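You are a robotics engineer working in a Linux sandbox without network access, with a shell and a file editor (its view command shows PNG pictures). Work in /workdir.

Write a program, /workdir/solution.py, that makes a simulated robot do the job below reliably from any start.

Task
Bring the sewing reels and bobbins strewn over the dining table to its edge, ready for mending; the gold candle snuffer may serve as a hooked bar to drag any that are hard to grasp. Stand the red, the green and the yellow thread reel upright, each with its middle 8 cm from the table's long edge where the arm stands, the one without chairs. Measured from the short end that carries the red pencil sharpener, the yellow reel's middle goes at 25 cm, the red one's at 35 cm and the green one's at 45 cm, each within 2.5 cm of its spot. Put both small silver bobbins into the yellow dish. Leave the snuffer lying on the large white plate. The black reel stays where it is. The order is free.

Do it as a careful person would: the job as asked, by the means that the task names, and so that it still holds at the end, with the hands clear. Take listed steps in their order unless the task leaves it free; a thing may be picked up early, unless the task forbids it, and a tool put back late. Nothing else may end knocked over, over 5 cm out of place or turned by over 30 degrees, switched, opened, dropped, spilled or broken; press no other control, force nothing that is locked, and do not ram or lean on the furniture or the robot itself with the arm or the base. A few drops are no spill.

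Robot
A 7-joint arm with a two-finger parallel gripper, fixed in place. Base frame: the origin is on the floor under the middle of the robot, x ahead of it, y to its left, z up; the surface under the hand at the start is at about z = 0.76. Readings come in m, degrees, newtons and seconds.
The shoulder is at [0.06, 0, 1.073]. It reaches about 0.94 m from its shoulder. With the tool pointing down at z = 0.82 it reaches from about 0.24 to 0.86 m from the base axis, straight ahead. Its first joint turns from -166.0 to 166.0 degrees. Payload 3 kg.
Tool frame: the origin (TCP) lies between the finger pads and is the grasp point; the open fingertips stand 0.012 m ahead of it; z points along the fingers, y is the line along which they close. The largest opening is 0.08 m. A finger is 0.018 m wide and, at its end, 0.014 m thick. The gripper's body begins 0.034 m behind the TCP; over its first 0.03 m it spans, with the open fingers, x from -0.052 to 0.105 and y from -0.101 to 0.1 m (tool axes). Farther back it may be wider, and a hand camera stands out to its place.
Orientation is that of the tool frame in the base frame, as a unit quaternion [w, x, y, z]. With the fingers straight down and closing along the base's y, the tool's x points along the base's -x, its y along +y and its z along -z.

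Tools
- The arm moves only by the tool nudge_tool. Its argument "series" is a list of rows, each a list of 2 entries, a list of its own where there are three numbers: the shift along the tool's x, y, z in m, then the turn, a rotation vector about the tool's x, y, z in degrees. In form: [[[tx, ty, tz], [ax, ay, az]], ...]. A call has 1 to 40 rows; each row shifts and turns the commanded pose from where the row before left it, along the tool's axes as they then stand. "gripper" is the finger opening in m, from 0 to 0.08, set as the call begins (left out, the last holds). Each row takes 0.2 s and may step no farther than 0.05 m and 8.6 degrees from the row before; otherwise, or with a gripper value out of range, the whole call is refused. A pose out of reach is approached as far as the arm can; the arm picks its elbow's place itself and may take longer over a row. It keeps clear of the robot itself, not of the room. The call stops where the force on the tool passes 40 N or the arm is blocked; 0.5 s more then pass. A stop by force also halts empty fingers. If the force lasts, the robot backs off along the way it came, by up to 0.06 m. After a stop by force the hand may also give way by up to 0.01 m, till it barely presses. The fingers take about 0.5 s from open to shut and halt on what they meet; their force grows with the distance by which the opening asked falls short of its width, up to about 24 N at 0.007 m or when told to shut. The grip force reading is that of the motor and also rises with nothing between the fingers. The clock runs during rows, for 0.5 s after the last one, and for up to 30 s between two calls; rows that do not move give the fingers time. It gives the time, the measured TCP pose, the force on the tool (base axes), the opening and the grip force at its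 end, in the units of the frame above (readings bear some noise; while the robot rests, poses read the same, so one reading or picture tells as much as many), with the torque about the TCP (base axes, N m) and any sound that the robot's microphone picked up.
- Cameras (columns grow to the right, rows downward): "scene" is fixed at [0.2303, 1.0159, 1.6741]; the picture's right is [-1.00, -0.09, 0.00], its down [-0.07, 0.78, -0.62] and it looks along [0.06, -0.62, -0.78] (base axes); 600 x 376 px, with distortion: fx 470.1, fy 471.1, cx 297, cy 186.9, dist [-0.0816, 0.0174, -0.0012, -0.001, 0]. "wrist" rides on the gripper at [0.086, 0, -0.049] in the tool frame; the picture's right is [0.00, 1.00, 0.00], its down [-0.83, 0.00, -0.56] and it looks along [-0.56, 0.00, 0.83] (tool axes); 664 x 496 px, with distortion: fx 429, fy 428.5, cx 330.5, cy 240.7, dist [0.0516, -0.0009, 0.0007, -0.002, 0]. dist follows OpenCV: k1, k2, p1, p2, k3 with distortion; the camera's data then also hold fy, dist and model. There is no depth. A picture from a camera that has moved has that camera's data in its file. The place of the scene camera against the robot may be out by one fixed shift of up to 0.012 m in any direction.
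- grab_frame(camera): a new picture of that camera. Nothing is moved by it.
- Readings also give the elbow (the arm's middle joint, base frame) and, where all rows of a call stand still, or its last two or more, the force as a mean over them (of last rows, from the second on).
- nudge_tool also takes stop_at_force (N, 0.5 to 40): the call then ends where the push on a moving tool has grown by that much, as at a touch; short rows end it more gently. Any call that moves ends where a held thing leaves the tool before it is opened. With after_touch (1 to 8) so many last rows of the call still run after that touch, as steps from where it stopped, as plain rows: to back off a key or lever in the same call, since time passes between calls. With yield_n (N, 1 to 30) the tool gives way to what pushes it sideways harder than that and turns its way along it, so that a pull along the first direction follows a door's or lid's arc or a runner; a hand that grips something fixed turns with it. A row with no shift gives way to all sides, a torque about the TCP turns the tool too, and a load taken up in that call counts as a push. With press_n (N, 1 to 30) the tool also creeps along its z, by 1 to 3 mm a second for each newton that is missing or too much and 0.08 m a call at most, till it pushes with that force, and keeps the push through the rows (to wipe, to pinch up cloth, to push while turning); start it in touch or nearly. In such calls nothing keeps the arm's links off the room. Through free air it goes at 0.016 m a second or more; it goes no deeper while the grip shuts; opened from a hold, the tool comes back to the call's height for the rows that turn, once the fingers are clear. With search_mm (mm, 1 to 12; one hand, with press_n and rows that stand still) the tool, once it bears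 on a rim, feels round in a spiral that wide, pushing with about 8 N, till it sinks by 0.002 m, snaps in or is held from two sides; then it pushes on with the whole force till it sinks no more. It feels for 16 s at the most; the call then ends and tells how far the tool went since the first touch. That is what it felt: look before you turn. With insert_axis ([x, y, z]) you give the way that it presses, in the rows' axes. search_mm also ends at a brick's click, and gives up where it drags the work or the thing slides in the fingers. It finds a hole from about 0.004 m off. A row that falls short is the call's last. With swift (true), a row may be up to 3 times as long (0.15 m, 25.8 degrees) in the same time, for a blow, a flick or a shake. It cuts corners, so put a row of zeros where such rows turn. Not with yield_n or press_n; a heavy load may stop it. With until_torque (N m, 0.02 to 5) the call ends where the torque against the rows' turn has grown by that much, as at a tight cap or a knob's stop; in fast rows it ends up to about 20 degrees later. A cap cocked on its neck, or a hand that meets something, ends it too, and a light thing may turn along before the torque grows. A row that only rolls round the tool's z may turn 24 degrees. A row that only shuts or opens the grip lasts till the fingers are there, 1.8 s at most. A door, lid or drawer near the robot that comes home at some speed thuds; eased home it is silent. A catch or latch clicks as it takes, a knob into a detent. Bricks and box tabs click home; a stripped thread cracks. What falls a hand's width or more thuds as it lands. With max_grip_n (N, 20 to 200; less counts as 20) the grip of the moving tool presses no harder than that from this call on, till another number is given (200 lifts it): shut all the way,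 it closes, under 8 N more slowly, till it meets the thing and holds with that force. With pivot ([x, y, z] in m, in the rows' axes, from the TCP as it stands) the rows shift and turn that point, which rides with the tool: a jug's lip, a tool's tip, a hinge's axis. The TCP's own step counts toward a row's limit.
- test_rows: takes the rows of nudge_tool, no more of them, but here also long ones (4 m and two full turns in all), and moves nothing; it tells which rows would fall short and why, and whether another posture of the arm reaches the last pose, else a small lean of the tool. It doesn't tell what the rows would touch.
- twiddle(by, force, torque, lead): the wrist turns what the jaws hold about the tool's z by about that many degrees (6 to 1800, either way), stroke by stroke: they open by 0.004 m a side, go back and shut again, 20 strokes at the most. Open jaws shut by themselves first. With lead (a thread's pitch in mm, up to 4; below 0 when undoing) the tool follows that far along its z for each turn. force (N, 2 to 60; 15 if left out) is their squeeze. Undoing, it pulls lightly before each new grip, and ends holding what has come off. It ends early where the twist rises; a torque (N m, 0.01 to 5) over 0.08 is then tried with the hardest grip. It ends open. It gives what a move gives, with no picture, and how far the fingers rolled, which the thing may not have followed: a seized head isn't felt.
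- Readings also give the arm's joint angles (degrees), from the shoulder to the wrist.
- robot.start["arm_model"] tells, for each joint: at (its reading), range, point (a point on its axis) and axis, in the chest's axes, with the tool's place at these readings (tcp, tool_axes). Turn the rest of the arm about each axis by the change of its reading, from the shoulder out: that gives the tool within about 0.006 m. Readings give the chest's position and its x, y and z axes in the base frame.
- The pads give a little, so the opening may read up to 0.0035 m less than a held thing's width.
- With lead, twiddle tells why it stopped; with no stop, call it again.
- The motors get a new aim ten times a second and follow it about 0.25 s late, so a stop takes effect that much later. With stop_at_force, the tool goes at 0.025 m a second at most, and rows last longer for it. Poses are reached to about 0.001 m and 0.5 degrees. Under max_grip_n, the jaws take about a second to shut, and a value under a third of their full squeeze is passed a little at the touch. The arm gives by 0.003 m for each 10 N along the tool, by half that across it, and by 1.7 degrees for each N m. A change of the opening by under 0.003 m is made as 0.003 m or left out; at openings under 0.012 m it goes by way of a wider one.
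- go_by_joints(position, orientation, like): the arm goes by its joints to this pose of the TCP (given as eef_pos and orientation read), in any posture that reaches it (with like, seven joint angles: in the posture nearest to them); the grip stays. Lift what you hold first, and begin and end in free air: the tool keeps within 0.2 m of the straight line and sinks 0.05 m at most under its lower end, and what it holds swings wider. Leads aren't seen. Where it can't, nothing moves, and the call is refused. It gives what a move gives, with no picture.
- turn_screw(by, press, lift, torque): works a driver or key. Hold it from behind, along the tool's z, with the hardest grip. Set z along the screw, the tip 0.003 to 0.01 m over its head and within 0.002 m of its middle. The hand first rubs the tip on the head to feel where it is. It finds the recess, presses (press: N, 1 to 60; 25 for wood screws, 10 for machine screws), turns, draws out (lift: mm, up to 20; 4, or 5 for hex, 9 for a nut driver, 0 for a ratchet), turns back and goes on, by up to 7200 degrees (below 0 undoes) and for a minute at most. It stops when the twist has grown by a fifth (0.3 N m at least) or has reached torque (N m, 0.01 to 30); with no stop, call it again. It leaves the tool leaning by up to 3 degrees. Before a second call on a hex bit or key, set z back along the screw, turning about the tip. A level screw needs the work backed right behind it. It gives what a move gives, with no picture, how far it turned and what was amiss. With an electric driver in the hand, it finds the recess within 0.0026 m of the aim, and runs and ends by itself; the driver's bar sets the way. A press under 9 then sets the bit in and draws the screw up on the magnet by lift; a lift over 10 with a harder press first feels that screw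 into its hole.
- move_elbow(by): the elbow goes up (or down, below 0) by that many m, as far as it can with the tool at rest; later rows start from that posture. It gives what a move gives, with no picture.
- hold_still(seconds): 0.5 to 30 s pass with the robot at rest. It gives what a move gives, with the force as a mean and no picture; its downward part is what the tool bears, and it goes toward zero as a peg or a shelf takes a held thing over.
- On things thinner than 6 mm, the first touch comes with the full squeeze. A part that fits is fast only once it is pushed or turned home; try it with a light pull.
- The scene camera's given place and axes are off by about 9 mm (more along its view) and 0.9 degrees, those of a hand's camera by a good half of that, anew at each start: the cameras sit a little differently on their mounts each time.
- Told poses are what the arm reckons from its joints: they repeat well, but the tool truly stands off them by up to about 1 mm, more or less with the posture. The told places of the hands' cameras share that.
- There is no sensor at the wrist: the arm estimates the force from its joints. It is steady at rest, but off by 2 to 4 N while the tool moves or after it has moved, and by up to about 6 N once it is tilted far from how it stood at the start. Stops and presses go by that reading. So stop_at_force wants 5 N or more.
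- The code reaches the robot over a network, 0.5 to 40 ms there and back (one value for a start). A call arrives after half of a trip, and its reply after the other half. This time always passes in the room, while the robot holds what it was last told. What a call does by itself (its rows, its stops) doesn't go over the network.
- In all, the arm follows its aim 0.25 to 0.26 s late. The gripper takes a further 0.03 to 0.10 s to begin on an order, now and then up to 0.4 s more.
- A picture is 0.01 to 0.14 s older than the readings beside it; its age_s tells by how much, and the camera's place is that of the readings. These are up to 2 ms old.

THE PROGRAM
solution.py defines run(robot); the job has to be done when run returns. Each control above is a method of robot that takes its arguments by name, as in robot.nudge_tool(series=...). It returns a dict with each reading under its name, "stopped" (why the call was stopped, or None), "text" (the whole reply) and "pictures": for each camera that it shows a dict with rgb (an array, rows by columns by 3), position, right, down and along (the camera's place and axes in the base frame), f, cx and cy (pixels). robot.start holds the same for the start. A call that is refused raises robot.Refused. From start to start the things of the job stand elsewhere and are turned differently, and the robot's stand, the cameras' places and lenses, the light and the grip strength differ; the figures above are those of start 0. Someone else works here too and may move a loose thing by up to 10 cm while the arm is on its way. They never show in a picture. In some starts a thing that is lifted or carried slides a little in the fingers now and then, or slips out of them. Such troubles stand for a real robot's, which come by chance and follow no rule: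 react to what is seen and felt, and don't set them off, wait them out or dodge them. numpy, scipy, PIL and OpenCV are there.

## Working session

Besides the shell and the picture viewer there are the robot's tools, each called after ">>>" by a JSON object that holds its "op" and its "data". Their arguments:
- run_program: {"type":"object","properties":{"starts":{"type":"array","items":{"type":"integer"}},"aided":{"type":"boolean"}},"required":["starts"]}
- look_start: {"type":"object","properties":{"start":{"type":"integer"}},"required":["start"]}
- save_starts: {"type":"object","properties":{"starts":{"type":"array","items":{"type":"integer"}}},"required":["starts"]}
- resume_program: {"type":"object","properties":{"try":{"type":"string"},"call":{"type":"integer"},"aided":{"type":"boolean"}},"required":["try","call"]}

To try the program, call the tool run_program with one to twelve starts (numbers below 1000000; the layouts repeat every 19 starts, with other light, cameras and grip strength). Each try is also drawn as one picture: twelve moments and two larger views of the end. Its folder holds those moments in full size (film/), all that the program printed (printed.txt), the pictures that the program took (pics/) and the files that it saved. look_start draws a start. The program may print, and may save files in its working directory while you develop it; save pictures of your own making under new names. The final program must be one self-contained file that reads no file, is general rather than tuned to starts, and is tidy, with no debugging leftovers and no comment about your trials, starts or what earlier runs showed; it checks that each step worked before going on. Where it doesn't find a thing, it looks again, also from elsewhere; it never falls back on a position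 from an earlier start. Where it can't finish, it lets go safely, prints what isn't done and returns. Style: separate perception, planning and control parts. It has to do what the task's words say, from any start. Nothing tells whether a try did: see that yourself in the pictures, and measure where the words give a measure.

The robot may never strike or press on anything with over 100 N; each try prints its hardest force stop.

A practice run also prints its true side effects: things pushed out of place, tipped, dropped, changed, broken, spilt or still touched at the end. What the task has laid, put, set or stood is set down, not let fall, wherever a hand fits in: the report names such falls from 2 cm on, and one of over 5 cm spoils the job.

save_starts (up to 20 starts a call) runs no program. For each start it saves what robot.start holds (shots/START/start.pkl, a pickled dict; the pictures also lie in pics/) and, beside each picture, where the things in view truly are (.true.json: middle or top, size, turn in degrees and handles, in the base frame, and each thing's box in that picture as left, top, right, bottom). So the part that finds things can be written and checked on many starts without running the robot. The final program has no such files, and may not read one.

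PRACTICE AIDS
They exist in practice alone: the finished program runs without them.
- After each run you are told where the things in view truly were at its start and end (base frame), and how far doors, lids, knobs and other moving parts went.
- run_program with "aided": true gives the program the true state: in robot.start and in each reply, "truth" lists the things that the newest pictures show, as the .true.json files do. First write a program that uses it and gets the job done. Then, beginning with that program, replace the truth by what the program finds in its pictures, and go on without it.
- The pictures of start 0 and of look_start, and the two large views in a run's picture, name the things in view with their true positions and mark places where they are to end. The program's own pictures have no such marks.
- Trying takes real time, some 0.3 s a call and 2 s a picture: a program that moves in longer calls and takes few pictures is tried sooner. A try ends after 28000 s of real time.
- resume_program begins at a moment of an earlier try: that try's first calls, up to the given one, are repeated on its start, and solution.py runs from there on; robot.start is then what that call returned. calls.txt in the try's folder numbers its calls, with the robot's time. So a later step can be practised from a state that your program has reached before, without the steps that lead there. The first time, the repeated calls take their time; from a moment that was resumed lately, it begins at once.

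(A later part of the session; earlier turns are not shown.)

```bash
cd /workdir && cat src/d_control.py src/e_job.py
```

```text
# ======================================================================================
# Control
# ======================================================================================

class Arm:
    """Moves the arm and the fingers, and raises Trouble where a move does not end as it should."""

    def __init__(self, robot):
        self.robot, self.reading = robot, robot.start
        self.pose = self.measured()
        self.shut = self.holding = False

    @property
    def gap(self):
        return self.reading["finger_gap"]

    def measured(self):
        w, x, y, z = self.reading["orientation"]
        return Pose.of(self.reading["eef_pos"], Rotation.from_quat([x, y, z, w]).as_matrix())

    def view(self, mount):
        return View(self.robot.grab_frame(camera="wrist")["pictures"]["wrist"], mount, self.gap)

    def call(self, control, goal, **arguments):
        """Runs one control of the robot. Tells whether it was stopped by a touch that was felt for."""
        try:
            self.reading = getattr(self.robot, control)(**arguments)
        except self.robot.Refused as refusal:
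            raise Trouble(f"a move was refused: {refusal}") from refusal
        stopped, reached = self.reading["stopped"], self.measured()
        turned = Rotation.from_matrix(reached.axes.T @ goal.axes).magnitude()
        arrived = not stopped and np.linalg.norm(reached.at - goal.at) < 0.005 and turned < math.radians(3)
        self.pose = goal if arrived else reached
        if self.holding and self.gap < 0.001:
            self.holding = False
            raise Trouble("it slipped out of the fingers")
        if not arrived and not (stopped and "stop_at_force" in arguments):
            raise Trouble(stopped or "the arm fell short of its goal")
        return not arrived

    def follow(self, path, **options):
        for first in range(0, len(path), 40):
            part = path[first:first + 40]
            rows = [[((pose.at - before.at) @ before.axes).tolist(),
                     Rotation.from_matrix(before.axes.T @ pose.axes).as_rotvec(degrees=True).tolist()]
                    for before, pose in zip([self.pose] + part, part)]
            if self.call("nudge_tool", part[-1], series=rows, **options):
                return True
        return False

    def move_straight(self, goal, step=0.03, **options):
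        return self.follow(sweep(np.array([self.pose.at, goal.at]), self.pose, goal, step), **options)

    def feel_towards(self, goal, slack):
        """Moves gently until a firm touch. Tells whether the hand came within `slack` of the goal."""
        for _ in range(3):
            self.move_straight(goal, 0.005, stop_at_force=6)
            if np.linalg.norm(self.pose.at - goal.at) < slack:
                return True
        return False

    def swing(self, goal):
        """Goes by the joints to a pose in free air, with the elbow up."""
        x, y, z, w = Rotation.from_matrix(goal.axes).as_quat().tolist()
        self.call("go_by_joints", goal, position=goal.at.tolist(), orientation=[w, x, y, z],
                  like=[float(angle) for angle in goal.posture()])

    def rise(self):
        """Draws the hand back along the fingers and up to where it may travel; by the joints if need be."""
        with suppress(Trouble):
            if self.pose.at[2] < TABLE_Z + 0.07:
                self.move_straight(self.pose.backed(0.045), 0.02)
        try:
            if self.pose.at[2] < TABLE_Z + TRAVEL_HEIGHT - 0.005:
                self.move_straight(within_reach(self.pose.at_least(TRAVEL_HEIGHT)), 0.04)
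        except Trouble:
            self.swing(within_reach(Pose(self.pose.at, self.pose.yaw).at_least(TRAVEL_HEIGHT + 0.05)))

    def travel(self, goal):
        """Takes the empty hand to a pose, by a way above all that stands on the table."""
        self.rise()
        above = goal if goal.at[2] > TABLE_Z + TRAVEL_HEIGHT - 0.001 else within_reach(goal.at_least(TRAVEL_HEIGHT))
        self.swing(above)
        if above is not goal:
            self.move_straight(goal)

    def carry(self, path):
        """Lifts the held thing and takes it along a path, keeping the elbow up on the way."""
        self.move_straight(path[0], 0.015)
        for first in range(1, len(path), 14):
            self.follow(path[first:first + 14])
            if abs(self.reading["joint angles"][2]) > 25:
                self.call("move_elbow", self.pose, by=0.2)

    def open(self, gap):
        self.shut = self.holding = False
        if abs(self.gap - gap) > 0.002:
            self.follow([self.pose] * 3, gripper=float(gap))

    def grip(self, width):
        """Shuts the fingers and checks that a thing of this width is between them."""
        self.shut = True
        self.follow([self.pose] * 3, gripper=0.0)
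        if not max(width - 0.006, 0.001) < self.gap < width + 0.003:
            raise Trouble("the fingers did not close on it")
        self.holding = True

    def set_down(self, goal, press, slack):
        """Lowers the held thing to a pose and feels on for its support, by `press` at most."""
        self.move_straight(goal.moved(min(0.018, self.pose.at[2] - goal.at[2]) * UP), 0.015)
        if not self.feel_towards(goal.moved(-press * UP), press + slack):
            self.move_straight(self.pose.moved(0.02 * UP), 0.01)
            raise Trouble("something is in the way under it")

    def stroke(self, start, end):
        """Lays the shut fingertips on a thing at one pose and draws them, lightly pressed, to the other."""
        self.travel(start.backed(HOVER_DISTANCE))
        self.open(0.0)
        self.move_straight(start.backed(0.02))
        if not self.feel_towards(start.backed(-0.004), 0.012):
            raise Trouble("something is in the way of the fingertips")
        self.move_straight(self.pose.moved(end.at - start.at), 0.0015, press_n=5)
        self.pose = self.measured()
        self.rise()

# ======================================================================================
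# The job
# ======================================================================================

class Job:
    """Each part of the job looks whether it is done, and takes one step towards that if it isn't."""
    ROUNDS, STEPS, ATTEMPTS = 4, 10, 8

    def __init__(self, robot):
        self.arm, self.first_pictures = Arm(robot), robot.start["pictures"]
        self.mount = np.zeros(6)
        self.scene = self.spots = self.grasp = None
        self.last_places, self.tried = {}, []
        self.handled, self.bobbins_put, self.rightings = False, 0, 0

    def do(self):
        """Goes through the parts until a whole round finds nothing to move. Returns what isn't done."""
        self.survey()
        parts = {"both bobbins in the dish": self.gather_bobbins,
                 "the three reels on their spots": self.stand_reels,
                 "the snuffer on the plate": self.lay_snuffer}
        for _ in range(self.ROUNDS):
            self.handled = False
            reasons = {name: self.pursue(part) for name, part in parts.items()}
            if not self.handled:
                break
        return [f"{name} ({reason})" for name, reason in reasons.items() if reason]

    def pursue(self, part):
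        """Repeats a part until it finds itself done. Returns the reason where that doesn't come about."""
        reason = "it does not stay as it is put"
        for _ in range(self.STEPS):
            try:
                if part():
                    return None
            except NotFound as trouble:
                return str(trouble)
            except Trouble as trouble:
                reason = str(trouble)
                self.let_go()
                with suppress(Trouble):
                    self.look(view_pose(self.arm.pose.at, 0, 0.33))
        return reason

    def let_go(self):
        """Sets down whatever is held, on a free place if it can, and takes the hand clear."""
        if self.arm.holding:
            with suppress(Trouble):
                ground = self.scene.ground()
                goal = plan_parking(self.grasp, ground, self.spots.values())
                self.arm.carry(plan_carry(self.arm.pose, goal, self.grasp, ground))
        if self.arm.holding:
            with suppress(Trouble):
                self.arm.feel_towards(replace(self.arm.pose, at=at_height(self.arm.pose.at, FINGER_TIP)), 0.002)
        with suppress(Trouble):
            if self.arm.shut and self.arm.gap > 0.001:
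                self.arm.open(min(self.arm.gap + 0.01, MAX_GAP))
            self.arm.rise()

    # Looking

    def survey(self):
        """Finds the table, learns how the hand camera sits, and maps what is on the table."""
        edge = self.find_edge()
        views = self.views_from(survey_poses(edge))
        table = self.find_corner(views, find_long_edge(views, SHOULDER) or edge)
        kinds = [kind for kind in KINDS if kind != "snuffer"]
        self.mount[:] = calibrate_mount([sighting for view in views for sighting in find_things(view, table, kinds)
                                         if sighting.lying is None])
        # From outside the table its side shows under the edge, so only views from inside count.
        edge = find_long_edge([view for view in views if table.coordinates(view.origin)[1] > 0.02], SHOULDER)
        table = (edge and find_short_end(views, edge, -np.sign(table.along @ edge.along))) or table
        self.spots = {colour: table.place(along - EDGE_ROUNDING, SPOT_INSET - EDGE_ROUNDING)
                      for colour, along in SPOTS.items()}
        self.scene = Scene(table)
        for view in views:
            self.scene.absorb(view)
        for view in views:
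            self.scene.carve(view)

    def view_from(self, pose):
        self.arm.rise()
        self.arm.open(MAX_GAP)
        self.arm.travel(pose)
        return self.arm.view(self.mount)

    def views_from(self, poses):
        views = []
        for pose in poses:
            with suppress(Trouble):
                views.append(self.view_from(pose))
        return views

    def find_edge(self):
        """The table's long edge, roughly, from the first pictures or else from a look around."""
        views = [View(picture, gap=self.arm.gap if camera == "wrist" else None)
                 for camera, picture in self.first_pictures.items()]
        if edge := find_long_edge(views, SHOULDER):
            return edge
        around = SHOULDER + 0.45 * heading(azimuth(self.arm.pose.at) + np.array([35, 0, -35, -70]))
        if edge := find_long_edge(views + self.views_from(view_pose(place, 0, 0.45) for place in around), SHOULDER):
            return edge
        raise NotFound("the table's edge was not found")

    def find_corner(self, views, edge):
        """The Table that starts at the end with the pencil sharpener. Adds the views that it takes."""
        for twist, side in product((0, 40), (-1, 1)):
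            if not find_short_end(views, edge, side):
                views += self.views_from([view_pose(edge.place(side * 0.85, 0.15), side * twist, 0.45, -10)])
            if table := find_short_end(views, edge, side):
                views += self.views_from([view_pose(table.place(0.05, 0.55), 15 + side * twist, 0.45, -12)])
                if any(shows_sharpener(view, table) for view in views):
                    return table
        raise NotFound("the table's end with the pencil sharpener was not found")

    def look(self, pose=None, kinds=KINDS):
        """Takes a view, from a pose or from where the hand is, into the scene."""
        view = self.view_from(pose) if pose else self.arm.view(self.mount)
        self.scene.absorb(view, kinds)
        self.scene.carve(view)
        return view

    def find(self, kind):
        """The likeliest thing of a kind; where none is known, it is searched for."""
        if not self.scene.of_kind(kind):
            for pose in search_poses(self.scene.table, self.last_places.get(kind, self.spots["green"])):
                with suppress(Trouble):
                    self.look(pose)
                if self.scene.of_kind(kind):
                    break
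            else:
                raise NotFound(f"the {NAMES[kind]} was not found")
        thing = self.scene.of_kind(kind)[0]
        self.last_places[kind] = thing.place
        return thing

    def inspect(self, kind, twist=0, distance=0.27, pitch=0.0):
        """A thing of a kind, freshly seen from near by."""
        for attempt in range(self.ATTEMPTS):
            thing = self.find(kind)
            turns = np.roll([0, 45, -45, 90, -90, 150], -attempt)
            poses = [view_pose(thing.place, twist + turn, distance, pitch) for turn in turns]
            if kind in SPOOLS:
                ground = self.scene.ground(thing)
                poses.sort(key=lambda pose: ground.hides(thing.place, pose.camera))
            view = self.look(poses[0])
            if not thing.seen_in(view):
                self.scene.forget(thing)
            if seen := self.scene.seen_in(view, kind):
                return seen
        raise Trouble(f"the {NAMES[kind]} could not be made out")

    def locate_snuffer(self):
        """The snuffer, its pose and the angle by which it has rolled over, once the views agree on them."""
        for twist in (35, 50, 20, 65):
            first_view = self.inspect("snuffer", twist).sighting.view
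            thing = self.inspect("snuffer", -twist)
            views = [first_view, thing.sighting.view]
            pose = triangulate_snuffer(thing.sighting, views)
            if pose is not None and snuffer_roll(views, pose)[1] > -0.1:
                views += self.views_from(neck_poses(pose))
                pose = triangulate_snuffer(thing.sighting, views)
            if pose is not None:
                roll, evidence = snuffer_roll(views, pose)
                return thing, pose, roll if evidence > 0.07 else 0.0
        raise Trouble("the snuffer could not be made out")

    # Handling

    def hover(self, grasp):
        """Looks from above a grasp. Until it succeeds, a grasp counts as one that was tried in vain."""
        self.tried.append(grasp.pose)
        self.arm.travel(grasp.pose.backed(HOVER_DISTANCE))
        self.arm.open(grasp.gap)
        return self.look()

    def take(self, thing, grasp, still_there):
        """Closes in on a grasp and grips. Returns False where the thing moves or the hand is blocked."""
        self.arm.move_straight(grasp.pose.backed(NEAR_DISTANCE))
        if still_there(self.look()):
            self.handled = True
            if self.arm.feel_towards(grasp.pose, 0.003):
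                self.scene.forget(thing)
                self.arm.grip(grasp.width)
                self.grasp, self.tried = grasp, []
                return True
        self.arm.move_straight(grasp.pose.backed(HOVER_DISTANCE))
        return False

    def pick_spool(self, kind, offset=0.0):
        """Grips a reel or bobbin where it is now, and returns it."""
        def still_there(view, tolerance=0.004):
            if thing.seen_in(view):
                return thing.is_as(planned, tolerance)
            return shows_spool_at(view, planned) or ground.hides(planned.place, view.origin)

        for _ in range(self.ATTEMPTS):
            thing = self.inspect(kind)
            ground = self.scene.ground(thing)
            planned, grasp = replace(thing), plan_spool_grasp(thing, ground, offset, self.tried)
            if still_there(self.hover(grasp), 0.006):
                planned, grasp = replace(thing), spool_grasp(thing, grasp.pose.yaw, grasp.gap, offset)
                if self.take(thing, grasp, still_there):
                    return thing
        raise Trouble(f"the {NAMES[kind]} could not be grasped")

    def pick_snuffer(self, thing, pose):
        """Grips the snuffer if it still lies in this pose, and tells whether it did."""
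        others = self.scene.of_kind("snuffer")
        grasp = plan_snuffer_grasp(pose, self.scene.ground(*others), self.tried)
        still_there = partial(shows_snuffer_at, pose=pose, station=grasp.station)
        if not (still_there(self.hover(grasp)) and self.take(thing, grasp, still_there)):
            return False
        self.scene.forget(*self.scene.of_kind("snuffer"))
        return True

    def bring_over(self, vessel, held_kind, plan_goal):
        """Carries the held thing over the dish or the plate, following that if it is moved."""
        for _ in range(self.ATTEMPTS):
            place, goal = vessel.place, plan_goal(vessel, self.scene.ground(vessel))
            self.arm.carry(plan_carry(self.arm.pose, goal, self.grasp, self.scene.ground()))
            view = self.look(kinds=[kind for kind in KINDS if kind != held_kind])
            seen = self.scene.seen_in(view, vessel.kind)
            if seen and seen is not vessel:
                self.scene.forget(vessel)
            elif not seen and vessel_fill(view, vessel.kind, place) < 0.55:
                break
            vessel = seen or vessel
            if apart(vessel.place, place) < 0.006:
                return goal.moved((vessel.place - place) / 3)
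        raise Trouble(f"the {vessel.kind} is not where it was")

    def release(self, gap):
        self.arm.open(gap)
        self.arm.rise()

    # The parts

    def gather_bobbins(self):
        dish = self.inspect("dish", distance=0.22, pitch=25.0)
        count, contents = dish_contents(dish.sighting.view, dish.place)
        # Two bobbins that lie on their sides or on each other show no more metal than one.
        if count == 2 or (count and self.bobbins_put >= 2 and not self.scene.of_kind("bobbin")):
            return True
        side = -1 if count else 1
        self.pick_spool("bobbin", side * 0.004)
        goal = self.bring_over(dish, "bobbin", partial(plan_dish_drop, side, contents))
        self.arm.set_down(goal, 0.0, 0.012)
        self.bobbins_put += 1
        self.release(self.arm.gap + 0.0057)
        return False

    def stand_reels(self):
        def in_place(reel):
            return reel.lying is None and apart(reel.place, self.spots[reel.kind]) < SPOT_TOLERANCE

        def room_on_spot(colour):
            return min(apart(self.spots[colour], reel.place) for reel in reels if reel.kind != colour)

        reels = [self.find(colour) for colour in SPOTS]
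        waiting = [reel.kind for reel in reels if not in_place(reel)]
        if not waiting:
            return all(in_place(self.inspect(colour)) for colour in SPOTS)
        colour = max(waiting, key=room_on_spot)
        lying = self.pick_spool(colour).lying is not None
        ground = self.scene.ground()
        if lying or room_on_spot(colour) < 0.035:
            goal = (plan_righting if lying else plan_parking)(self.grasp, ground, self.spots.values())
        else:
            goal = plan_reel_stand(self.grasp, self.spots[colour], ground)
        self.arm.carry(plan_carry(self.arm.pose, goal, self.grasp, ground))
        self.arm.set_down(goal, 0.008, 0.016)
        self.scene.add(colour, goal.at)
        self.release(self.grasp.width + 0.016)
        self.inspect(colour)
        return False

    def right_snuffer(self, thing, pose, roll):
        """Rolls the snuffer upright where it lies, or else moves it to where there is room for that."""
        self.rightings, self.handled = self.rightings + 1, True
        if stroke := plan_snuffer_roll(pose, roll, self.scene.ground(*self.scene.of_kind("snuffer"))):
            self.arm.stroke(*stroke)
        elif self.pick_snuffer(thing, pose):
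            ground = self.scene.ground()
            goal = plan_parking(self.grasp, ground, self.spots.values())
            self.arm.carry(plan_carry(self.arm.pose, goal, self.grasp, ground))
            self.arm.set_down(goal, 0.004, 0.016)
            self.last_places["snuffer"] = goal.at
            self.release(self.grasp.gap)

    def lay_snuffer(self):
        plate = self.inspect("plate", distance=0.33)
        thing, pose, roll = self.locate_snuffer()
        if roll and self.rightings < self.ATTEMPTS:
            self.right_snuffer(thing, pose, roll)
            return False
        bell = snuffer_axis(pose, [BELL_AT])[0]
        if apart(pose, plate.place) < 0.05 and apart(bell, plate.place) < PLATE_RADIUS - BELL_RADIUS:
            return True
        if self.pick_snuffer(thing, pose):
            goal = self.bring_over(plate, "snuffer", partial(plan_snuffer_rest, self.grasp, pose))
            # Pressing on the end of the handle would lever the bell up over the plate's rim.
            self.arm.set_down(goal, 0.002 if self.grasp.station < -0.06 else 0.01, 0.02)
            self.last_places["snuffer"] = goal.at
            self.release(self.grasp.gap)
        return False


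def run(robot):
    job = Job(robot)
    try:
        undone = job.do()
    except Trouble as trouble:
        undone = [f"the whole job ({trouble})"]
    job.let_go()
    for part in undone:
        print("Not done:", part)
    if not undone:
        print("Done: the reels stand on their spots, the bobbins are in the dish, the snuffer is on the plate.")
```

```bash
cd /workdir && sed -n 1,400p src/b_perception.py
```

```text
# ======================================================================================
# Perception
# ======================================================================================

# Ranges of log brightness, greenness and warmth, in pictures balanced on the table's wood.
COLOURS = {
    "red": ((-1.3, 1.2), (-1.0, -0.21), (0.3, 1.4)),
    "green": ((-1.3, 1.2), (0.22, 1.3), (-0.3, 0.45)),
    "yellow": ((-0.8, 1.2), (0.205, 0.95), (0.48, 1.5)),
    "black": ((-1.3, 0.15), (-0.14, 0.16), (-0.3, 0.42)),
    "tan": ((-0.15, 1.0), (0.05, 0.25), (0.4, 1.0)),
    "silver": ((-0.35, 2.0), (-0.13, 0.17), (-0.3, 0.42)),
    "plate": ((0.3, 2.0), (-0.13, 0.17), (-0.3, 0.38)),
    "gold": ((-1.0, 2.0), (0.35, 1.35), (0.95, 2.6)),
    "handle": ((-1.6, -0.15), (-0.2, 0.16), (0.05, 0.85)),
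    "dish": ((-1.5, 2.0), (0.62, 3.0), (1.05, 4.0)),
    "sharpener": ((-1.0, 1.0), (-2.0, -0.55), (0.7, 2.4)),
    "wood": ((-0.42, 0.45), (-0.12, 0.09), (0.56, 1.15)),
    "brown": ((-1.6, 0.8), (-0.2, 0.2), (0.4, 1.4)),
    "floor": ((-0.6, 2.5), (-0.17, 0.2), (-0.4, 0.33)),
}


def likeness(features, colour):
    """How well features fit a colour, from 0 to 1; NaN where nothing is seen."""
    low, high = np.array(COLOURS[colour], np.float32).T
    inside = np.minimum(features - low, high - features) / np.float32([0.2, 0.06, 0.1])
    return np.clip(np.minimum(np.minimum(inside[..., 0], inside[..., 1]), inside[..., 2]) + 0.5, 0, 1)


def share(values, axis=-1):
    """The mean, with unseen samples counting as zero."""
    return np.nan_to_num(values).mean(axis=axis)


def seen_mean(values, least_seen=0.25):
    """The mean of the seen samples; NaN where too small a part of them is seen."""
    seen = np.isfinite(values).sum(axis=-1)
    return np.where(seen > least_seen * values.shape[-1], np.nansum(values, axis=-1) / np.maximum(seen, 1), np.nan)


def disc(diameter):
    size = 2 * int(diameter / 2) + 1
    return cv2.getStructuringElement(cv2.MORPH_ELLIPSE, (size, size))


def outward_normals(curve):
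    """Unit normals of a convex curve of pixels, pointing away from its middle."""
    normals = unit(np.gradient(curve, axis=0)[:, ::-1] * [1, -1])
    return normals if np.sum(normals * (curve - curve.mean(axis=0))) > 0 else -normals


class View:
    """A picture with its camera. `mount` is the camera's shift and turn off its told place."""

    def __init__(self, picture, mount=None, gap=None):
        self.mount = np.zeros(6) if mount is None else mount
        self.told_origin = np.array(picture["position"], float)
        self.told_axes = np.array([picture["right"], picture["down"], picture["along"]], float).T
        self.focal = np.array([picture["f"], picture.get("fy", picture["f"])], float)
        self.principal = np.array([picture["cx"], picture["cy"]], float)
        self.distortion = np.array(picture.get("dist", np.zeros(5)), float)
        hidden = self.finger_mask(picture["rgb"].shape[:2], gap)
        self.features = self.balanced_features(picture["rgb"], hidden)

    def finger_mask(self, shape, gap):
        """The pixels that the fingers may cover at this opening."""
        mask = np.zeros(shape, np.uint8)
        if gap is None:
            return mask > 0
        axes = np.array([[0.0, 1.0, 0.0], np.cross(CAMERA_ALONG, [0.0, 1.0, 0.0]), CAMERA_ALONG])
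        for side in (-1, 1):
            for low, high in (((FINGER_TIP, 0.0), (-0.006, 0.003)), ((-0.006, 0.003), (-0.02, 0.02))):
                corners = np.array([(x * FINGER_WIDTH / 2, side * (gap / 2 + y), z)
                                    for z, flare in (low, high) for x in (-1, 1)
                                    for y in (-0.001, FINGER_THICKNESS + flare)])
                pixels = self.pixels_of((corners - CAMERA_AT) @ axes.T)
                cv2.fillConvexPoly(mask, cv2.convexHull(pixels.astype(np.int32)), 1)
        return cv2.dilate(mask, np.ones((55, 55), np.uint8)) > 0

    @staticmethod
    def balanced_features(rgb, hidden):
        logs = np.log(cv2.GaussianBlur(np.asarray(rgb, np.float32), (0, 0), 0.8) + 5)
        features = logs @ np.float32([[0.4, -1, 1], [0.45, 2, 0], [0.15, -1, -1]])
        wood = features[(features[..., 2] > 0.5) & (np.abs(features[..., 1]) < 0.22) & ~hidden]
        if len(wood) < 2000:
            wood = np.float32([[np.median(features[..., 0]) - 0.5, 0.0, 0.85]])
        features -= [np.median(wood[:, 0]), np.median(wood[:, 1]), np.percentile(wood[:, 2], 70) - 0.85]
        features[hidden] = np.nan
        return features

    @property
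    def origin(self):
        return self.told_origin + self.told_axes @ self.mount[:3]

    @property
    def axes(self):
        return self.told_axes @ cv2.Rodrigues(self.mount[3:])[0]

    def pixels_of(self, local):
        depth = np.where(local[..., 2] > 0.01, local[..., 2], 0.01)
        x, y = np.clip(local[..., 0] / depth, -2, 2), np.clip(local[..., 1] / depth, -2, 2)
        k1, k2, p1, p2, k3 = self.distortion
        r2 = x * x + y * y
        gain = 1 + r2 * (k1 + r2 * (k2 + r2 * k3))
        bent = np.stack([x * gain + 2 * p1 * x * y + p2 * (r2 + 2 * x * x),
                         y * gain + p1 * (r2 + 2 * y * y) + 2 * p2 * x * y], axis=-1)
        return bent * self.focal + self.principal

    def project(self, points, mount=None):
        mount = self.mount if mount is None else mount
        told = (points - self.told_origin) @ self.told_axes
        return self.pixels_of((told - mount[:3]) @ cv2.Rodrigues(mount[3:])[0])

    def on_level(self, pixels, height):
        """Where the rays through these pixels meet the level at this height over the table."""
        pixels = np.asarray(pixels, float)
        matrix = np.array([[self.focal[0], 0, self.principal[0]], [0, self.focal[1], self.principal[1]], [0, 0, 1]])
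        flat = cv2.undistortPoints(pixels.reshape(-1, 1, 2), matrix, self.distortion).reshape(-1, 2)
        rays = np.column_stack([flat, np.ones(len(flat))]) @ self.axes.T
        reach = (TABLE_Z + height - self.origin[2]) / np.minimum(rays[:, 2:], -0.02)
        return (self.origin + reach * rays).reshape(*pixels.shape[:-1], 3)

    def depth_of(self, points):
        return (points - self.origin) @ self.axes[:, 2]

    def scale_at(self, points):
        """Pixels per metre at these places."""
        return self.focal[0] / np.maximum(self.depth_of(points), 0.02)

    def sample(self, pixels):
        pixels = np.asarray(pixels, np.float32)
        rows = pixels.reshape(-1, pixels.shape[-2] if pixels.ndim > 1 else 1, 2)
        values = cv2.remap(self.features, rows, None, cv2.INTER_LINEAR, borderValue=(math.nan,) * 3)
        return values.reshape(*pixels.shape[:-1], 3)

    def colour_at(self, points, colour):
        return likeness(self.sample(self.project(points)), colour)

    def mask(self, colour):
        return (np.nan_to_num(likeness(self.features, colour)) > 0.5).astype(np.uint8)

    def shows(self, point, radius=0.0):
        ring = point + radius * heading(np.arange(0.0, 360.0, 30.0))
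        return bool(np.isfinite(self.sample(self.project(ring))).all())

    def edge_strength(self, pixels, normals, spread):
        """The contrast across an outline at each of its pixels, from 0 to 1."""
        step = self.sample(pixels + spread * normals) - self.sample(pixels - spread * normals)
        return np.tanh(np.sqrt((step * step) @ np.float32([1.0, 1.0, 0.5])) / 0.3)

    def blobs(self, mask, height, smallest, largest):
        """The middles, on the given level, of a mask's patches with an area in this range."""
        _, _, stats, middles = cv2.connectedComponentsWithStats(mask)
        found = []
        for pixel_count, middle in zip(stats[1:, cv2.CC_STAT_AREA], middles[1:]):
            if pixel_count >= 20:
                place = self.on_level(middle, height)
                if smallest < pixel_count / self.scale_at(place) ** 2 < largest:
                    found.append(place)
        return found


@dataclass(frozen=True)
class Table:
    """A frame on the table top: along the long edge by the arm, and inwards from it."""
    origin: np.ndarray
    along: np.ndarray
    inward: np.ndarray

    def place(self, along, inward):
        return self.origin + along * self.along + inward * self.inward

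    def coordinates(self, points):
        return (points - self.origin) @ self.along, (points - self.origin) @ self.inward


def border_points(view):
    """Places where wood borders on floor, each with the level direction into the wood."""
    floor = cv2.morphologyEx(view.mask("floor"), cv2.MORPH_CLOSE, disc(7))
    floor = cv2.morphologyEx(floor, cv2.MORPH_OPEN, disc(15))
    rows, columns = np.nonzero(cv2.dilate(floor, disc(3)) > floor)
    if not len(rows):
        return np.zeros((0, 3)), np.zeros((0, 3))
    soft = cv2.GaussianBlur(floor.astype(np.float32), (0, 0), 4)
    into = -unit(np.stack([slope[rows, columns] for slope in np.gradient(soft)[::-1]], axis=-1))
    pixels = np.column_stack([columns, rows]).astype(float)
    wooden = share(likeness(view.sample(pixels[:, None] + into[:, None] * [[5], [10], [16], [24]]), "brown"))
    places = view.on_level(pixels, 0.0)
    tangents = unit(view.on_level(pixels + into[:, ::-1] * [1, -1], 0.0) - places)
    normals = np.cross(UP, tangents)
    normals *= np.sign(np.sum(normals * (view.on_level(pixels + into, 0.0) - places), axis=1, keepdims=True))
    keep = (wooden > 0.7) & (np.linalg.norm(places - view.origin, axis=1) < 3 * (view.origin[2] - TABLE_Z))
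    return places[keep], normals[keep]


def densest(values, width):
    """Which values lie in the fullest window of this width."""
    if not len(values):
        return np.zeros(0, bool)
    ordered = np.sort(values)
    first = ordered[np.argmax(np.searchsorted(ordered, ordered + width) - np.arange(len(ordered)))]
    return (values >= first) & (values <= first + width)


def find_long_edge(views, stand):
    """The edge that has the arm's stand outside it, as a Table with its origin opposite the stand."""
    if not views:
        return None
    places, normals = (np.vstack(part) for part in zip(*map(border_points, views)))
    best = np.zeros((0, 3))
    for inward in heading(np.arange(0.0, 360.0, 1.0)):
        depth = (places - stand) @ inward
        facing = (normals @ inward > 0.95) & (depth > 0.1) & (depth < 0.8)
        line = places[facing][densest(depth[facing], 0.02)]
        if len(line) > len(best):
            best = line
    if len(best) < 100:
        return None
    dx, dy, x, y = cv2.fitLine(best[:, :2].astype(np.float32), cv2.DIST_HUBER, 0.002, 1e-4, 1e-4).ravel()
    inward, point = np.array([-dy, dx, 0.0], float), at_height((x, y), 0.0)
    depth = (point - stand) @ inward
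    inward *= np.sign(depth)
    return Table(at_height(stand + abs(depth) * inward, 0.0), np.cross(UP, inward), inward)


def find_short_end(views, edge, side):
    """The Table that starts at the corner on one side (+1 left, -1 right), if that end is seen."""
    places, normals = (np.vstack(part) for part in zip(*map(border_points, views)))
    along, inward = edge.coordinates(places)
    facing = (normals @ edge.along * side < -0.95) & (inward > 0.01) & (inward < 0.45)
    line = densest(along[facing], 0.02)
    if len(np.unique(np.round(inward[facing][line], 2))) < 17:
        return None
    return Table(edge.place(np.median(along[facing][line]), 0.0), -side * edge.along, edge.inward)


def shows_sharpener(view, table):
    """Whether a bulky red thing stands at the short end where this Table starts."""
    red = cv2.morphologyEx(view.mask("sharpener"), cv2.MORPH_OPEN, disc(7))
    places = [table.coordinates(place) for place in view.blobs(red, 0.05, 0.0012, 0.04)]
    return any(-0.08 < along < 0.18 and 0.0 < inward < 1.2 for along, inward in places)


@dataclass(frozen=True)
class Sighting:
    """A thing found in a view. `lying` is the heading of a spool that lies on its side."""
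    kind: str
    view: View
    pixel: np.ndarray
    height: float
    score: float
    lying: float = None

    @property
    def place(self):
        return self.view.on_level(self.pixel, self.height)


class SpoolSketch:
    """How a spool in a given pose would look in a view: its outline and sample pixels."""

    def __init__(self, view, shape, place, lying):
        axis = UP if lying is None else heading(lying)
        middle = at_height(place, shape.length / 2 if lying is None else shape.radius)
        sight = unit(view.origin - middle)
        axis = axis * math.copysign(1.0, axis @ sight)
        facing = axis @ sight
        front = unit(sight - facing * axis)
        across = np.cross(axis, front)

        def arc(station, radius, span, count):
            angles = np.radians(np.linspace(-span, span, count))[:, None]
            return view.project(middle + station * axis + radius * (np.cos(angles) * front + np.sin(angles) * across))

        face = (shape.length - shape.flange) / 2
        self.height = shape.length / 2 + face if lying is None else shape.radius
        self.anchor = view.project(at_height(place, self.height))
        self.scale = view.scale_at(middle)
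        curves = [arc(face, shape.radius, 174, 30), arc(-face - shape.flange / 3, shape.radius, 75, 11)]
        normals = [outward_normals(curve) for curve in curves]
        hidden = (shape.radius - shape.barrel) * facing / math.sqrt(1.0001 - facing ** 2)
        stations = np.linspace(-0.7 * face, max(0.7 * face - hidden, -0.6 * face), 5)
        if shape is REEL and facing < 0.95:
            for side in (-1, 1):
                curves.append(view.project(middle + stations[:, None] * axis + side * shape.barrel * across))
                normals.append(np.tile(unit(curves[-1][2] - view.project(middle + stations[2] * axis)), (5, 1)))
        self.outline, self.normals = np.vstack(curves), np.vstack(normals)
        self.barrel = np.vstack([arc(station, shape.barrel, 45, 3) for station in stations])
        if facing > 0.3:
            self.ends = np.vstack([arc(shape.length / 2, part * shape.radius, 160, 8) for part in (0.3, 0.7)])
        else:
            self.ends = np.vstack([arc(side * face, shape.radius, 50, 6) for side in (-1, 1)])
        rim = cv2.convexHull(self.outline.astype(np.float32))[:, 0]
        self.around = rim + unit(rim - rim.mean(axis=0)) * 0.005 * self.scale

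    def match(self, view, kind, shifts, spread):
        """Scores for the edges, the flanges' colour and the rest, for each shift in the picture."""
        shifts = shifts[:, None]
        edges = share(view.edge_strength(self.outline + shifts, self.normals, spread))
        ends = share(likeness(view.sample(self.ends + shifts), "silver" if kind == "bobbin" else "tan"))
        if kind == "bobbin":
            rest = share(likeness(view.sample(self.around + shifts), "brown"))
        else:
            rest = share(likeness(view.sample(self.barrel + shifts), kind))
        return edges, ends, rest


def fit_spool(view, kind, place, lying, reach):
    """The best fit of a spool within reach of a place, with the weakest of its three scores."""
    shape = shape_of(kind)
    for step, colour_weight in ((0.0015, 0.5), (0.0003, 0.1)):
        sketch = SpoolSketch(view, shape, place, lying)
        shifts = square_grid(reach, step) * sketch.scale
        edges, ends, rest = sketch.match(view, kind, shifts, max(1.3, (0.0003 + 0.6 * step) * sketch.scale))
        best = np.argmax(edges + colour_weight * (ends + rest))
        pixel = sketch.anchor + shifts[best]
        place, reach = view.on_level(pixel, sketch.height), 0.0015
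    score = 0.6 * edges[best] + 0.2 * (ends[best] + rest[best])
    return Sighting(kind, view, pixel, sketch.height, float(score), lying), min(edges[best], ends[best], rest[best])


def spool_at(view, kind, place):
    """The reel of this colour, or the bobbin, that makes the coloured patch seen at a place."""
    best, weakest = fit_spool(view, kind, place, None, 0.012)
    if best.score < 0.9:
        place = view.on_level(view.project(place), 0.012)
        fits = [fit_spool(view, kind, place, angle, 0.009) for angle in np.arange(0.0, 180.0, 20.0)]
        rough = max(fits, key=lambda fit: fit[0].score)[0]
        if rough.score > max(best.score - 0.05, 0.5):
            fits = [fit_spool(view, kind, rough.place, rough.lying + turn, 0.0015) for turn in range(-10, 11, 2)]
            lying = max(fits, key=lambda fit: fit[0].score)
            if lying[0].score > best.score + 0.04:
                best, weakest = lying
    if best.score < (0.82 if kind == "bobbin" else 0.7) or weakest < 0.5:
        return None
    if kind == "bobbin" and fit_spool(view, "black", best.place, None, 0.018)[0].score > best.score - 0.05:
        return None
    return best


def find_spools(view, kind, wanted):
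    """All reels of one colour, or all bobbins, at places that `wanted` accepts."""
    if kind == "bobbin":
        warmth = np.clip(np.nan_to_num(view.features[..., 2], nan=0.8) * 200, 0, 255).astype(np.uint8)
        cooler = cv2.medianBlur(warmth, 151).astype(int) - warmth > 40
        mask = cv2.morphologyEx(view.mask("silver") * cooler, cv2.MORPH_CLOSE, disc(3))
        patches = view.blobs(mask, 0.008, 0.00008, 0.0011)
    else:
        patches = view.blobs(cv2.morphologyEx(view.mask(kind), cv2.MORPH_OPEN, disc(3)), 0.018, 0.00007, 0.0013)
    fits = [spool_at(view, kind, place) for place in patches if wanted(place)]
    return [fit for fit in fits if fit]


def shows_spool_at(view, thing):
    """Whether the view shows a known reel or bobbin where it was, even if its flanges are in shade."""
    sketch = SpoolSketch(view, shape_of(thing.kind), thing.place, thing.lying)
    shifts = square_grid(0.003, 0.0005) * sketch.scale
    edges, _, rest = sketch.match(view, thing.kind, shifts, max(1.3, 0.001 * sketch.scale))
    return np.minimum(edges, rest).max() > 0.62


def vessel_fill(view, kind, place):
    """The part of the dish's or plate's wall that shows its colour, if it stands at this place."""
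    radius, height = VESSELS[kind]
    wall = at_height(place, height) + 0.85 * radius * heading(np.arange(0.0, 360.0, 5.0))
    return np.nan_to_num(seen_mean(view.colour_at(wall, kind)))


def find_vessel(view, kind, wanted):
    """The dish or the plate: a disc of its colour and size, placed by the edge of its rim."""
    (radius, height), least_seen = VESSELS[kind], 0.5 if kind == "dish" else 0.3
    ring = heading(np.arange(0.0, 360.0, 5.0))
    rows, columns = np.nonzero(cv2.dilate(cv2.medianBlur(view.mask(kind), 9)[::8, ::8], disc(21)))
    places = view.on_level(8.0 * np.column_stack([columns, rows]), height) if len(rows) else np.zeros((0, 3))
    places = places[wanted(places)]
    if not len(places):
        return []
    inside, outside = (view.colour_at(places[:, None] + part * radius * ring[::2], kind) for part in (0.88, 1.12))
    fits = np.nan_to_num(seen_mean(inside * (1.2 - outside), 0.8 * least_seen))
    if fits.max() < 0.4:
        return []
    place = places[np.argmax(fits)]
    for reach, step in ((0.016, 0.002), (0.002, 0.0003)):
        rim, scale = view.project(place + radius * ring), view.scale_at(place)
        shifts = square_grid(reach, step) @ np.eye(2, 3)
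        spread = max(2.0, 0.001 * scale, step * scale)
        edges = view.edge_strength(view.project(place + shifts[:, None] + radius * ring), outward_normals(rim), spread)
        scores = np.nan_to_num(seen_mean(edges, least_seen))
        place = place + shifts[np.argmax(scores)]
    if scores.max() > 0.75 and vessel_fill(view, kind, place) > 0.6:
        return [Sighting(kind, view, view.project(place), height, float(scores.max()))]
    return []


def snuffer_axis(poses, stations):
    """Points on the snuffer's axis. A pose holds x, y, the heading, the lift and the slope."""
    x, y, angle, lift, slope = np.moveaxis(np.asarray(poses, float)[..., None], -2, 0)
    stations = np.asarray(stations, float)
    height = TABLE_Z + HANDLE_RADIUS + lift + slope * stations + np.interp(stations, *ROD_RISE, left=0.0)
```

```bash
cd /workdir && sed -n 400,720p src/b_perception.py
```

```text
    height = TABLE_Z + HANDLE_RADIUS + lift + slope * stations + np.interp(stations, *ROD_RISE, left=0.0)
    angle = np.radians(angle)
    return np.stack([x + stations * np.cos(angle), y + stations * np.sin(angle), height], axis=-1)


def line_contrast(view, lines, offsets, feature, gain):
    """Along lines of points, by how much a feature exceeds that on both sides, for pairs of offsets."""
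    pixels = view.project(lines)
    across = unit(pixels[:, -1:] - pixels[:, :1])[..., ::-1] * [1, -1] * view.scale_at(lines)[..., None]
    sides = np.array([across, -across])
    steps = [view.sample(pixels + inside * sides) - view.sample(pixels + beside * sides) for inside, beside in offsets]
    return seen_mean(np.stack([np.tanh(gain * step[..., feature]).mean(axis=0) for step in steps], axis=-1))


def match_rod(view, lines):
    return seen_mean(line_contrast(view, lines, [(0.0, 0.006), (0.0008, 0.003)], 1, 2.5))


def match_handle(view, lines):
    return seen_mean(np.abs(line_contrast(view, lines, [(0.003, 0.012), (0.0057, 0.0093)], 2, 5.0)))


def match_snuffer(view, poses):
    """For each pose, how well the view shows a thin gold rod between a dull handle and a gold bell."""
    def stretch(first, last):
        return snuffer_axis(poses, np.linspace(first, last, 10))

    def gold_round_bell(radius):
        middle = snuffer_axis(poses, [BELL_AT]) - 0.0055 * UP
        ring = radius * view.scale_at(middle)[..., None] * heading(np.arange(0.0, 360.0, 30.0))[:, :2]
        return seen_mean(likeness(view.sample(view.project(middle) + ring), "gold"))

    after, before = (match_rod(view, stretch(ROD_START + side * 0.001, ROD_START + side * 0.025)) for side in (1, -1))
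    rod = match_rod(view, stretch(ROD_START + 0.006, ROD_BEND - 0.004))
    handle = match_handle(view, stretch(HANDLE_END + 0.004, ROD_START - 0.004))
    bell = gold_round_bell(0.6 * BELL_RADIUS) - gold_round_bell(1.5 * BELL_RADIUS)
    cues = np.column_stack([rod, handle, after - before, np.where(np.isfinite(rod), bell, np.nan)])
    weights = np.array([0.5, 0.15, 0.2, 0.15])
    return np.nan_to_num(cues) @ weights / np.maximum(np.isfinite(cues) @ weights, 0.2)


def fit_snuffer(views, pose, raised=False):
    """The best pose near a given one, and its score. Only a raised one may change lift and slope."""
    steps = [0.004, 0.001, 1.0] + [0.002, 0.02] * raised
    moves = np.array(list(product(*([0.0, -step, step] for step in steps)))) @ np.eye(len(steps), 5)
    for size in (2.5, 1.2, 0.6, 0.3):
        for _ in range(4):
            poses = pose + size * moves
            poses[:, :2] = pose[:2] + size * moves[:, :2] @ heading(pose[2] + np.array([0, 90]))[:, :2]
            scores = np.mean([match_snuffer(view, poses) for view in views], axis=0)
            best = np.argmax(scores - 0.001 * size * np.count_nonzero(moves, axis=1))
            pose = poses[best]
            if not best:
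                break
    return pose, float(scores[best])


def find_snuffer(view, wanted):
    """The snuffer, traced from each patch that may be its bell."""
    gold, found = cv2.morphologyEx(view.mask("gold"), cv2.MORPH_CLOSE, disc(5)), []
    thickness = 0.007 * view.scale_at(view.on_level(view.principal, 0.0))
    angles, offsets = (grid.ravel() for grid in np.meshgrid(np.arange(0, 360.0, 2), np.arange(-6, 7) * 0.003))
    for bell in view.blobs(cv2.morphologyEx(gold, cv2.MORPH_OPEN, disc(thickness)), 0.014, 0.00015, 0.0011):
        if not wanted(bell):
            continue
        middles = bell - BELL_AT * heading(angles) + offsets[:, None] * heading(angles + 90)
        poses = np.column_stack([middles[:, :2], angles, np.zeros((len(angles), 2))])
        middle_part = snuffer_axis(poses, np.linspace(ROD_START - 0.02, ROD_BEND, 8))
        in_view = np.isfinite(view.sample(view.project(middle_part))).all(axis=(1, 2))
        if in_view.any():
            pose, score = fit_snuffer([view], poses[in_view][np.argmax(match_snuffer(view, poses[in_view]))])
            middle, tip = snuffer_axis(pose, [0.0, BELL_AT])
            if score > 0.45 and apart(tip, bell) < 0.03:
                found.append(Sighting("snuffer", view, view.project(middle), middle[2] - TABLE_Z, score, pose[2]))
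    return found


def triangulate_snuffer(sighting, views):
    """The snuffer's pose from a sighting in one of several views, or None where no two of them agree."""
    flat = np.array([*sighting.place[:2], sighting.lying, 0.0, 0.0])
    stations = np.array([ROD_START, ROD_BEND])
    points = snuffer_axis(flat, stations)
    rays = (sighting.view.origin - points) / (sighting.view.origin - points)[:, 2:]
    poses = []
    for lift, slope in product(np.arange(0.0, 0.045, 0.002), np.arange(-0.24, 0.25, 0.04)):
        start, bend = points + rays * (lift + slope * stations)[:, None]
        angle = bearing(bend - start)
        poses.append([*(start - ROD_START * heading(angle))[:2], angle, lift, slope])
    scores = sum(match_snuffer(view, poses) for view in views) - np.abs(poses) @ [0, 0, 0, 2.0, 0.3]
    raised, raised_score = fit_snuffer(views, np.array(poses[np.argmax(scores)]), raised=True)
    flat, flat_score = fit_snuffer(views, flat)
    pose = raised if raised_score > flat_score + 0.24 / len(views) else flat
    return pose if sorted(match_snuffer(view, [pose])[0] for view in views)[-2] > 0.45 else None


def snuffer_roll(views, pose):
    """The likeliest angle by which the snuffer may have rolled over to its left, told by its bent neck.

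    Also returns by how much better that fits the views than lying upright does.
    """
    bend, ahead = snuffer_axis(pose, [ROD_BEND])[0], heading(pose[2]) + pose[4] * UP
    rolls = np.arange(-180.0, 180.0, 10.0)
    necks = (ROD_END - ROD_BEND) * ahead + NECK_RISE * heading(rolls) @ [UP, heading(pose[2] + 90), ahead]
    lines = bend + np.linspace(0.1, 0.85, 12)[:, None] * necks[:, None]
    scores = np.zeros(len(rolls))
    for view in views:
        shifts = np.linspace(-0.004, 0.004, 21)[:, None] * unit(np.cross(ahead, view.origin - bend))
        scores += np.max([np.nan_to_num(match_rod(view, lines + shift)) for shift in shifts], axis=0) / len(views)
    best = np.argmax(np.where(np.abs(rolls) > 55, scores, -1))
    return rolls[best], scores[best] - scores[np.abs(rolls) < 25].max()


def shows_snuffer_at(view, pose, station):
    """Whether the view shows this station of the snuffer where the pose has it."""
    fitted, score = fit_snuffer([view], pose)
    shift = snuffer_axis(fitted, [station])[0] - snuffer_axis(pose, [station])[0]
    return score > 0.45 and abs(shift @ heading(pose[2] + 90)) < 0.004 and abs(shift @ heading(pose[2])) < 0.025


def dish_contents(view, dish):
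    """How many bobbins a view from above shows in the dish, and their mean offset from its middle."""
    offsets = square_grid(0.028, 0.001) @ np.eye(2, 3)
    offsets = offsets[np.linalg.norm(offsets, axis=1) < 0.028]
    features = view.sample(view.project(at_height(dish, DISH_FLOOR + BOBBIN.length) + offsets))
    metal = (features[:, 1] < 0.45) & (features[:, 2] < 0.85)
    tops = metal.sum() * 1e-6 / (math.pi * BOBBIN.radius ** 2)
    count = int(tops > 0.3) + int(tops > 1.4)
    return count, offsets[metal].mean(axis=0) if count else np.zeros(3)


def calibrate_mount(sightings):
    """The hand camera's shift and turn on its mount that makes the sightings of each thing agree."""
    groups = []
    for sighting in sightings:
        same = [group for group in groups if group[0].kind == sighting.kind
                and apart(group[0].place, sighting.place) < 0.025]
        if same:
            same[0].append(sighting)
        else:
            groups.append([sighting])
    groups = [group for group in groups if len(group) > 1]
    usual_error = np.array([0.003, 0.004, 0.008, 0.006, 0.006, 0.006])

    def misfits(values):
        mount, places = values[:6] * usual_error, values[6:].reshape(-1, 2) / 100
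        pixels = [sighting.view.project(at_height(place, sighting.height), mount) - sighting.pixel
                  for place, group in zip(places, groups) for sighting in group]
        return np.concatenate([values[:6] / 2, *pixels])

    start = np.concatenate([np.zeros(6), *(100 * group[0].place[:2] for group in groups)])
    rough = least_squares(misfits, start, loss="soft_l1", f_scale=2.0)
    return least_squares(misfits, rough.x, loss="cauchy").x[:6] * usual_error


@dataclass(eq=False)
class Thing:
    """What is known of a thing of the job. `trust` grows with sightings and sinks with misses."""
    kind: str
    place: np.ndarray
    lying: float
    trust: float
    sighting: Sighting = None

    def seen_in(self, view):
        return self.sighting is not None and self.sighting.view is view

    def is_as(self, earlier, tolerance):
        """Whether the thing still stands or lies as it did."""
        if self.lying is None or earlier.lying is None:
            return self.lying is earlier.lying and apart(self.place, earlier.place) < tolerance
        return apart(self.place, earlier.place) < tolerance and abs(wrap(2 * (self.lying - earlier.lying))) < 24

    def cylinders(self):
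        """Upright cylinders that together hold the thing, as (middle, radius, height)."""
        if self.kind in VESSELS:
            return [(self.place, *VESSELS[self.kind])]
        if self.kind == "snuffer":
            parts = [(station, HANDLE_RADIUS + 0.002, 2 * HANDLE_RADIUS) for station in np.arange(-0.105, 0.08, 0.008)]
            parts.append((BELL_AT, BELL_RADIUS + 0.004, 2 * BELL_RADIUS))
        else:
            shape = shape_of(self.kind)
            if self.lying is None:
                return [(self.place, shape.radius, shape.length)]
            parts = [(part * shape.length, shape.radius, 2 * shape.radius) for part in (-0.3, 0.0, 0.3)]
        return [(self.place + station * heading(self.lying), radius, height) for station, radius, height in parts]


class Relief:
    """The greatest height that clutter may have over each cell of the table, carved out by views."""
    CELL, FREE = 0.004, -1e4
    LEVELS = np.array([0.0, 0.01, 0.02, 0.03, 0.04, 0.05, 0.065, 0.08, 0.1, 0.125, 0.16, 0.2])

    def __init__(self, table):
        inward, along = np.mgrid[0:0.88:self.CELL, 0:1.5:self.CELL]
        self.places = table.place(along[..., None], inward[..., None])
        self.votes = np.zeros((len(self.LEVELS), *inward.shape), np.float32)
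        self.votes[-1] = self.votes[0, np.minimum(inward, along) < 0.015] = self.FREE

    @property
    def heights(self):
        return self.LEVELS[np.argmax(self.votes < 0, axis=0)]

    def carve(self, view, things):
        """Space is free once bare table is seen through it, or while it mostly lines up with known things."""
        verdicts = np.isfinite(view.features[..., 0]).astype(np.float32)
        ring = heading(np.arange(0.0, 360.0, 15.0))
        for middle, radius, height in (part for thing in things for part in thing.cylinders()):
            points = np.vstack([middle + (radius + 0.007) * ring + level * UP for level in (0.0, height)])
            if view.depth_of(points).min() > 0.03:
                cv2.fillConvexPoly(verdicts, cv2.convexHull(view.project(points).astype(np.int32)), -1)
        verdicts[cv2.morphologyEx(cv2.medianBlur(view.mask("wood"), 5), cv2.MORPH_OPEN, disc(15)) > 0] = self.FREE
        for level, votes in zip(self.LEVELS[:-1], self.votes):
            points = self.places + level * UP
            near = np.abs(view.depth_of(points) - 0.39) < 0.36
            votes += near * cv2.remap(verdicts, view.project(points).astype(np.float32), None, cv2.INTER_NEAREST)


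class Ground:
    """The heights of all that stands on the table, for planning."""

    def __init__(self, table, relief, things):
        self.table = table
        # Carving overrates the height of broad things, so a likelier figure is used.
        self.heights = 0.7 * cv2.morphologyEx(relief.heights, cv2.MORPH_CLOSE, disc(5))
        for middle, radius, height in (part for thing in things for part in thing.cylinders()):
            cells = np.linalg.norm(relief.places - middle, axis=-1) < radius + Relief.CELL / 2
            self.heights[cells] = np.maximum(self.heights[cells], height)

    def depth_of(self, points):
        """How far points lie under the tops of things or of the table; below 0 where they are clear."""
        columns, rows = (np.rint(part / Relief.CELL).astype(int) for part in self.table.coordinates(points))
        inside = (rows >= 0) & (rows < self.heights.shape[0]) & (columns >= 0) & (columns < self.heights.shape[1])
        return TABLE_Z + self.heights[rows * inside, columns * inside] - points[..., 2]

    def is_bare(self, points):
        """Whether all these points are well inside the table's edges, over places where nothing stands."""
        heights = self.depth_of(points) + points[..., 2] - TABLE_Z
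        return np.min(self.table.coordinates(points)) > 0.02 and heights.max() < 0.008

    def hides(self, place, camera):
        """Whether something stands between a camera and a small thing at this place."""
        top = at_height(place, 0.015) + disc_points(0.009)
        return self.depth_of(top + np.linspace(0.0, 0.1, 21)[:, None, None] * unit(camera - top)).max() > 0


def find_things(view, table, kinds):
    """The sightings of things of these kinds on the table, near enough to be told apart."""
    def wanted(places):
        along, inward = table.coordinates(places)
        return (along > 0) & (inward > 0) & (inward < 0.9) & (np.linalg.norm(places - view.origin, axis=-1) < 0.65)

    found = []
    for kind in kinds:
        if kind == "snuffer":
            found += find_snuffer(view, wanted)
        else:
            found += (find_vessel if kind in VESSELS else find_spools)(view, kind, wanted)
    return found


class Scene:
    """The table and the things on it, kept up to date view by view."""

    def __init__(self, table):
        self.table, self.relief, self.things = table, Relief(table), []
        self.stood_at = {}

    def absorb(self, view, kinds=KINDS):
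        """Takes in what a view shows of things of these kinds."""
        for sighting in sorted(find_things(view, self.table, kinds), key=lambda sighting: -sighting.score):
            place, near = at_height(sighting.place, 0.0), 0.04 if sighting.kind == "snuffer" else 0.015
            known = [thing for thing in self.of_kind(sighting.kind) if apart(thing.place, place) < near]
            thing = known[0] if known else self.add(sighting.kind, place, sighting.lying, 0.0)
            if not thing.seen_in(view):
                thing.place, thing.lying, thing.sighting = place, sighting.lying, sighting
                thing.trust = min(thing.trust + sighting.score, 2.5)
                if thing.kind in SPOTS:
                    self.track_foot(thing)
        for thing in self.things:
            if thing.kind in kinds and not thing.seen_in(view) and self.should_show(view, thing):
                thing.trust -= 0.3 / np.linalg.norm(view.origin - thing.place)
        self.things = [thing for thing in self.things if thing.trust > 0]

    def track_foot(self, reel):
        """Makes a lying reel's heading point to its foot: the end nearer to where it last stood."""
        if reel.lying is None:
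            self.stood_at[reel.kind] = reel.place
        elif heading(reel.lying) @ (reel.place - self.stood_at.get(reel.kind, SHOULDER)) > 0:
            reel.lying += 180

    def should_show(self, view, thing):
        sight = view.origin - thing.place
        if np.linalg.norm(sight) > 0.55 or (thing.kind in SPOTS and unit(sight)[2] > 0.95):
            return False
        return all(view.shows(at_height(middle, height / 2), radius + 0.012)
                   for middle, radius, height in thing.cylinders())

    def carve(self, view):
        if view.origin[2] > TABLE_Z + 0.2:
            self.relief.carve(view, self.things)

    def add(self, kind, place, lying=None, trust=1.0):
        self.things.append(Thing(kind, at_height(place, 0.0), lying, trust))
        return self.things[-1]

    def forget(self, *things):
        self.things = [thing for thing in self.things if thing not in things]

    def of_kind(self, kind):
        """The things that may be of this kind, the likeliest first."""
        return sorted((thing for thing in self.things if thing.kind == kind), key=lambda thing: -thing.trust)

    def seen_in(self, view, kind):
        return next((thing for thing in self.of_kind(kind) if thing.seen_in(view)), None)

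    def ground(self, *left_out):
        return Ground(self.table, self.relief, [thing for thing in self.things if thing not in left_out])
```

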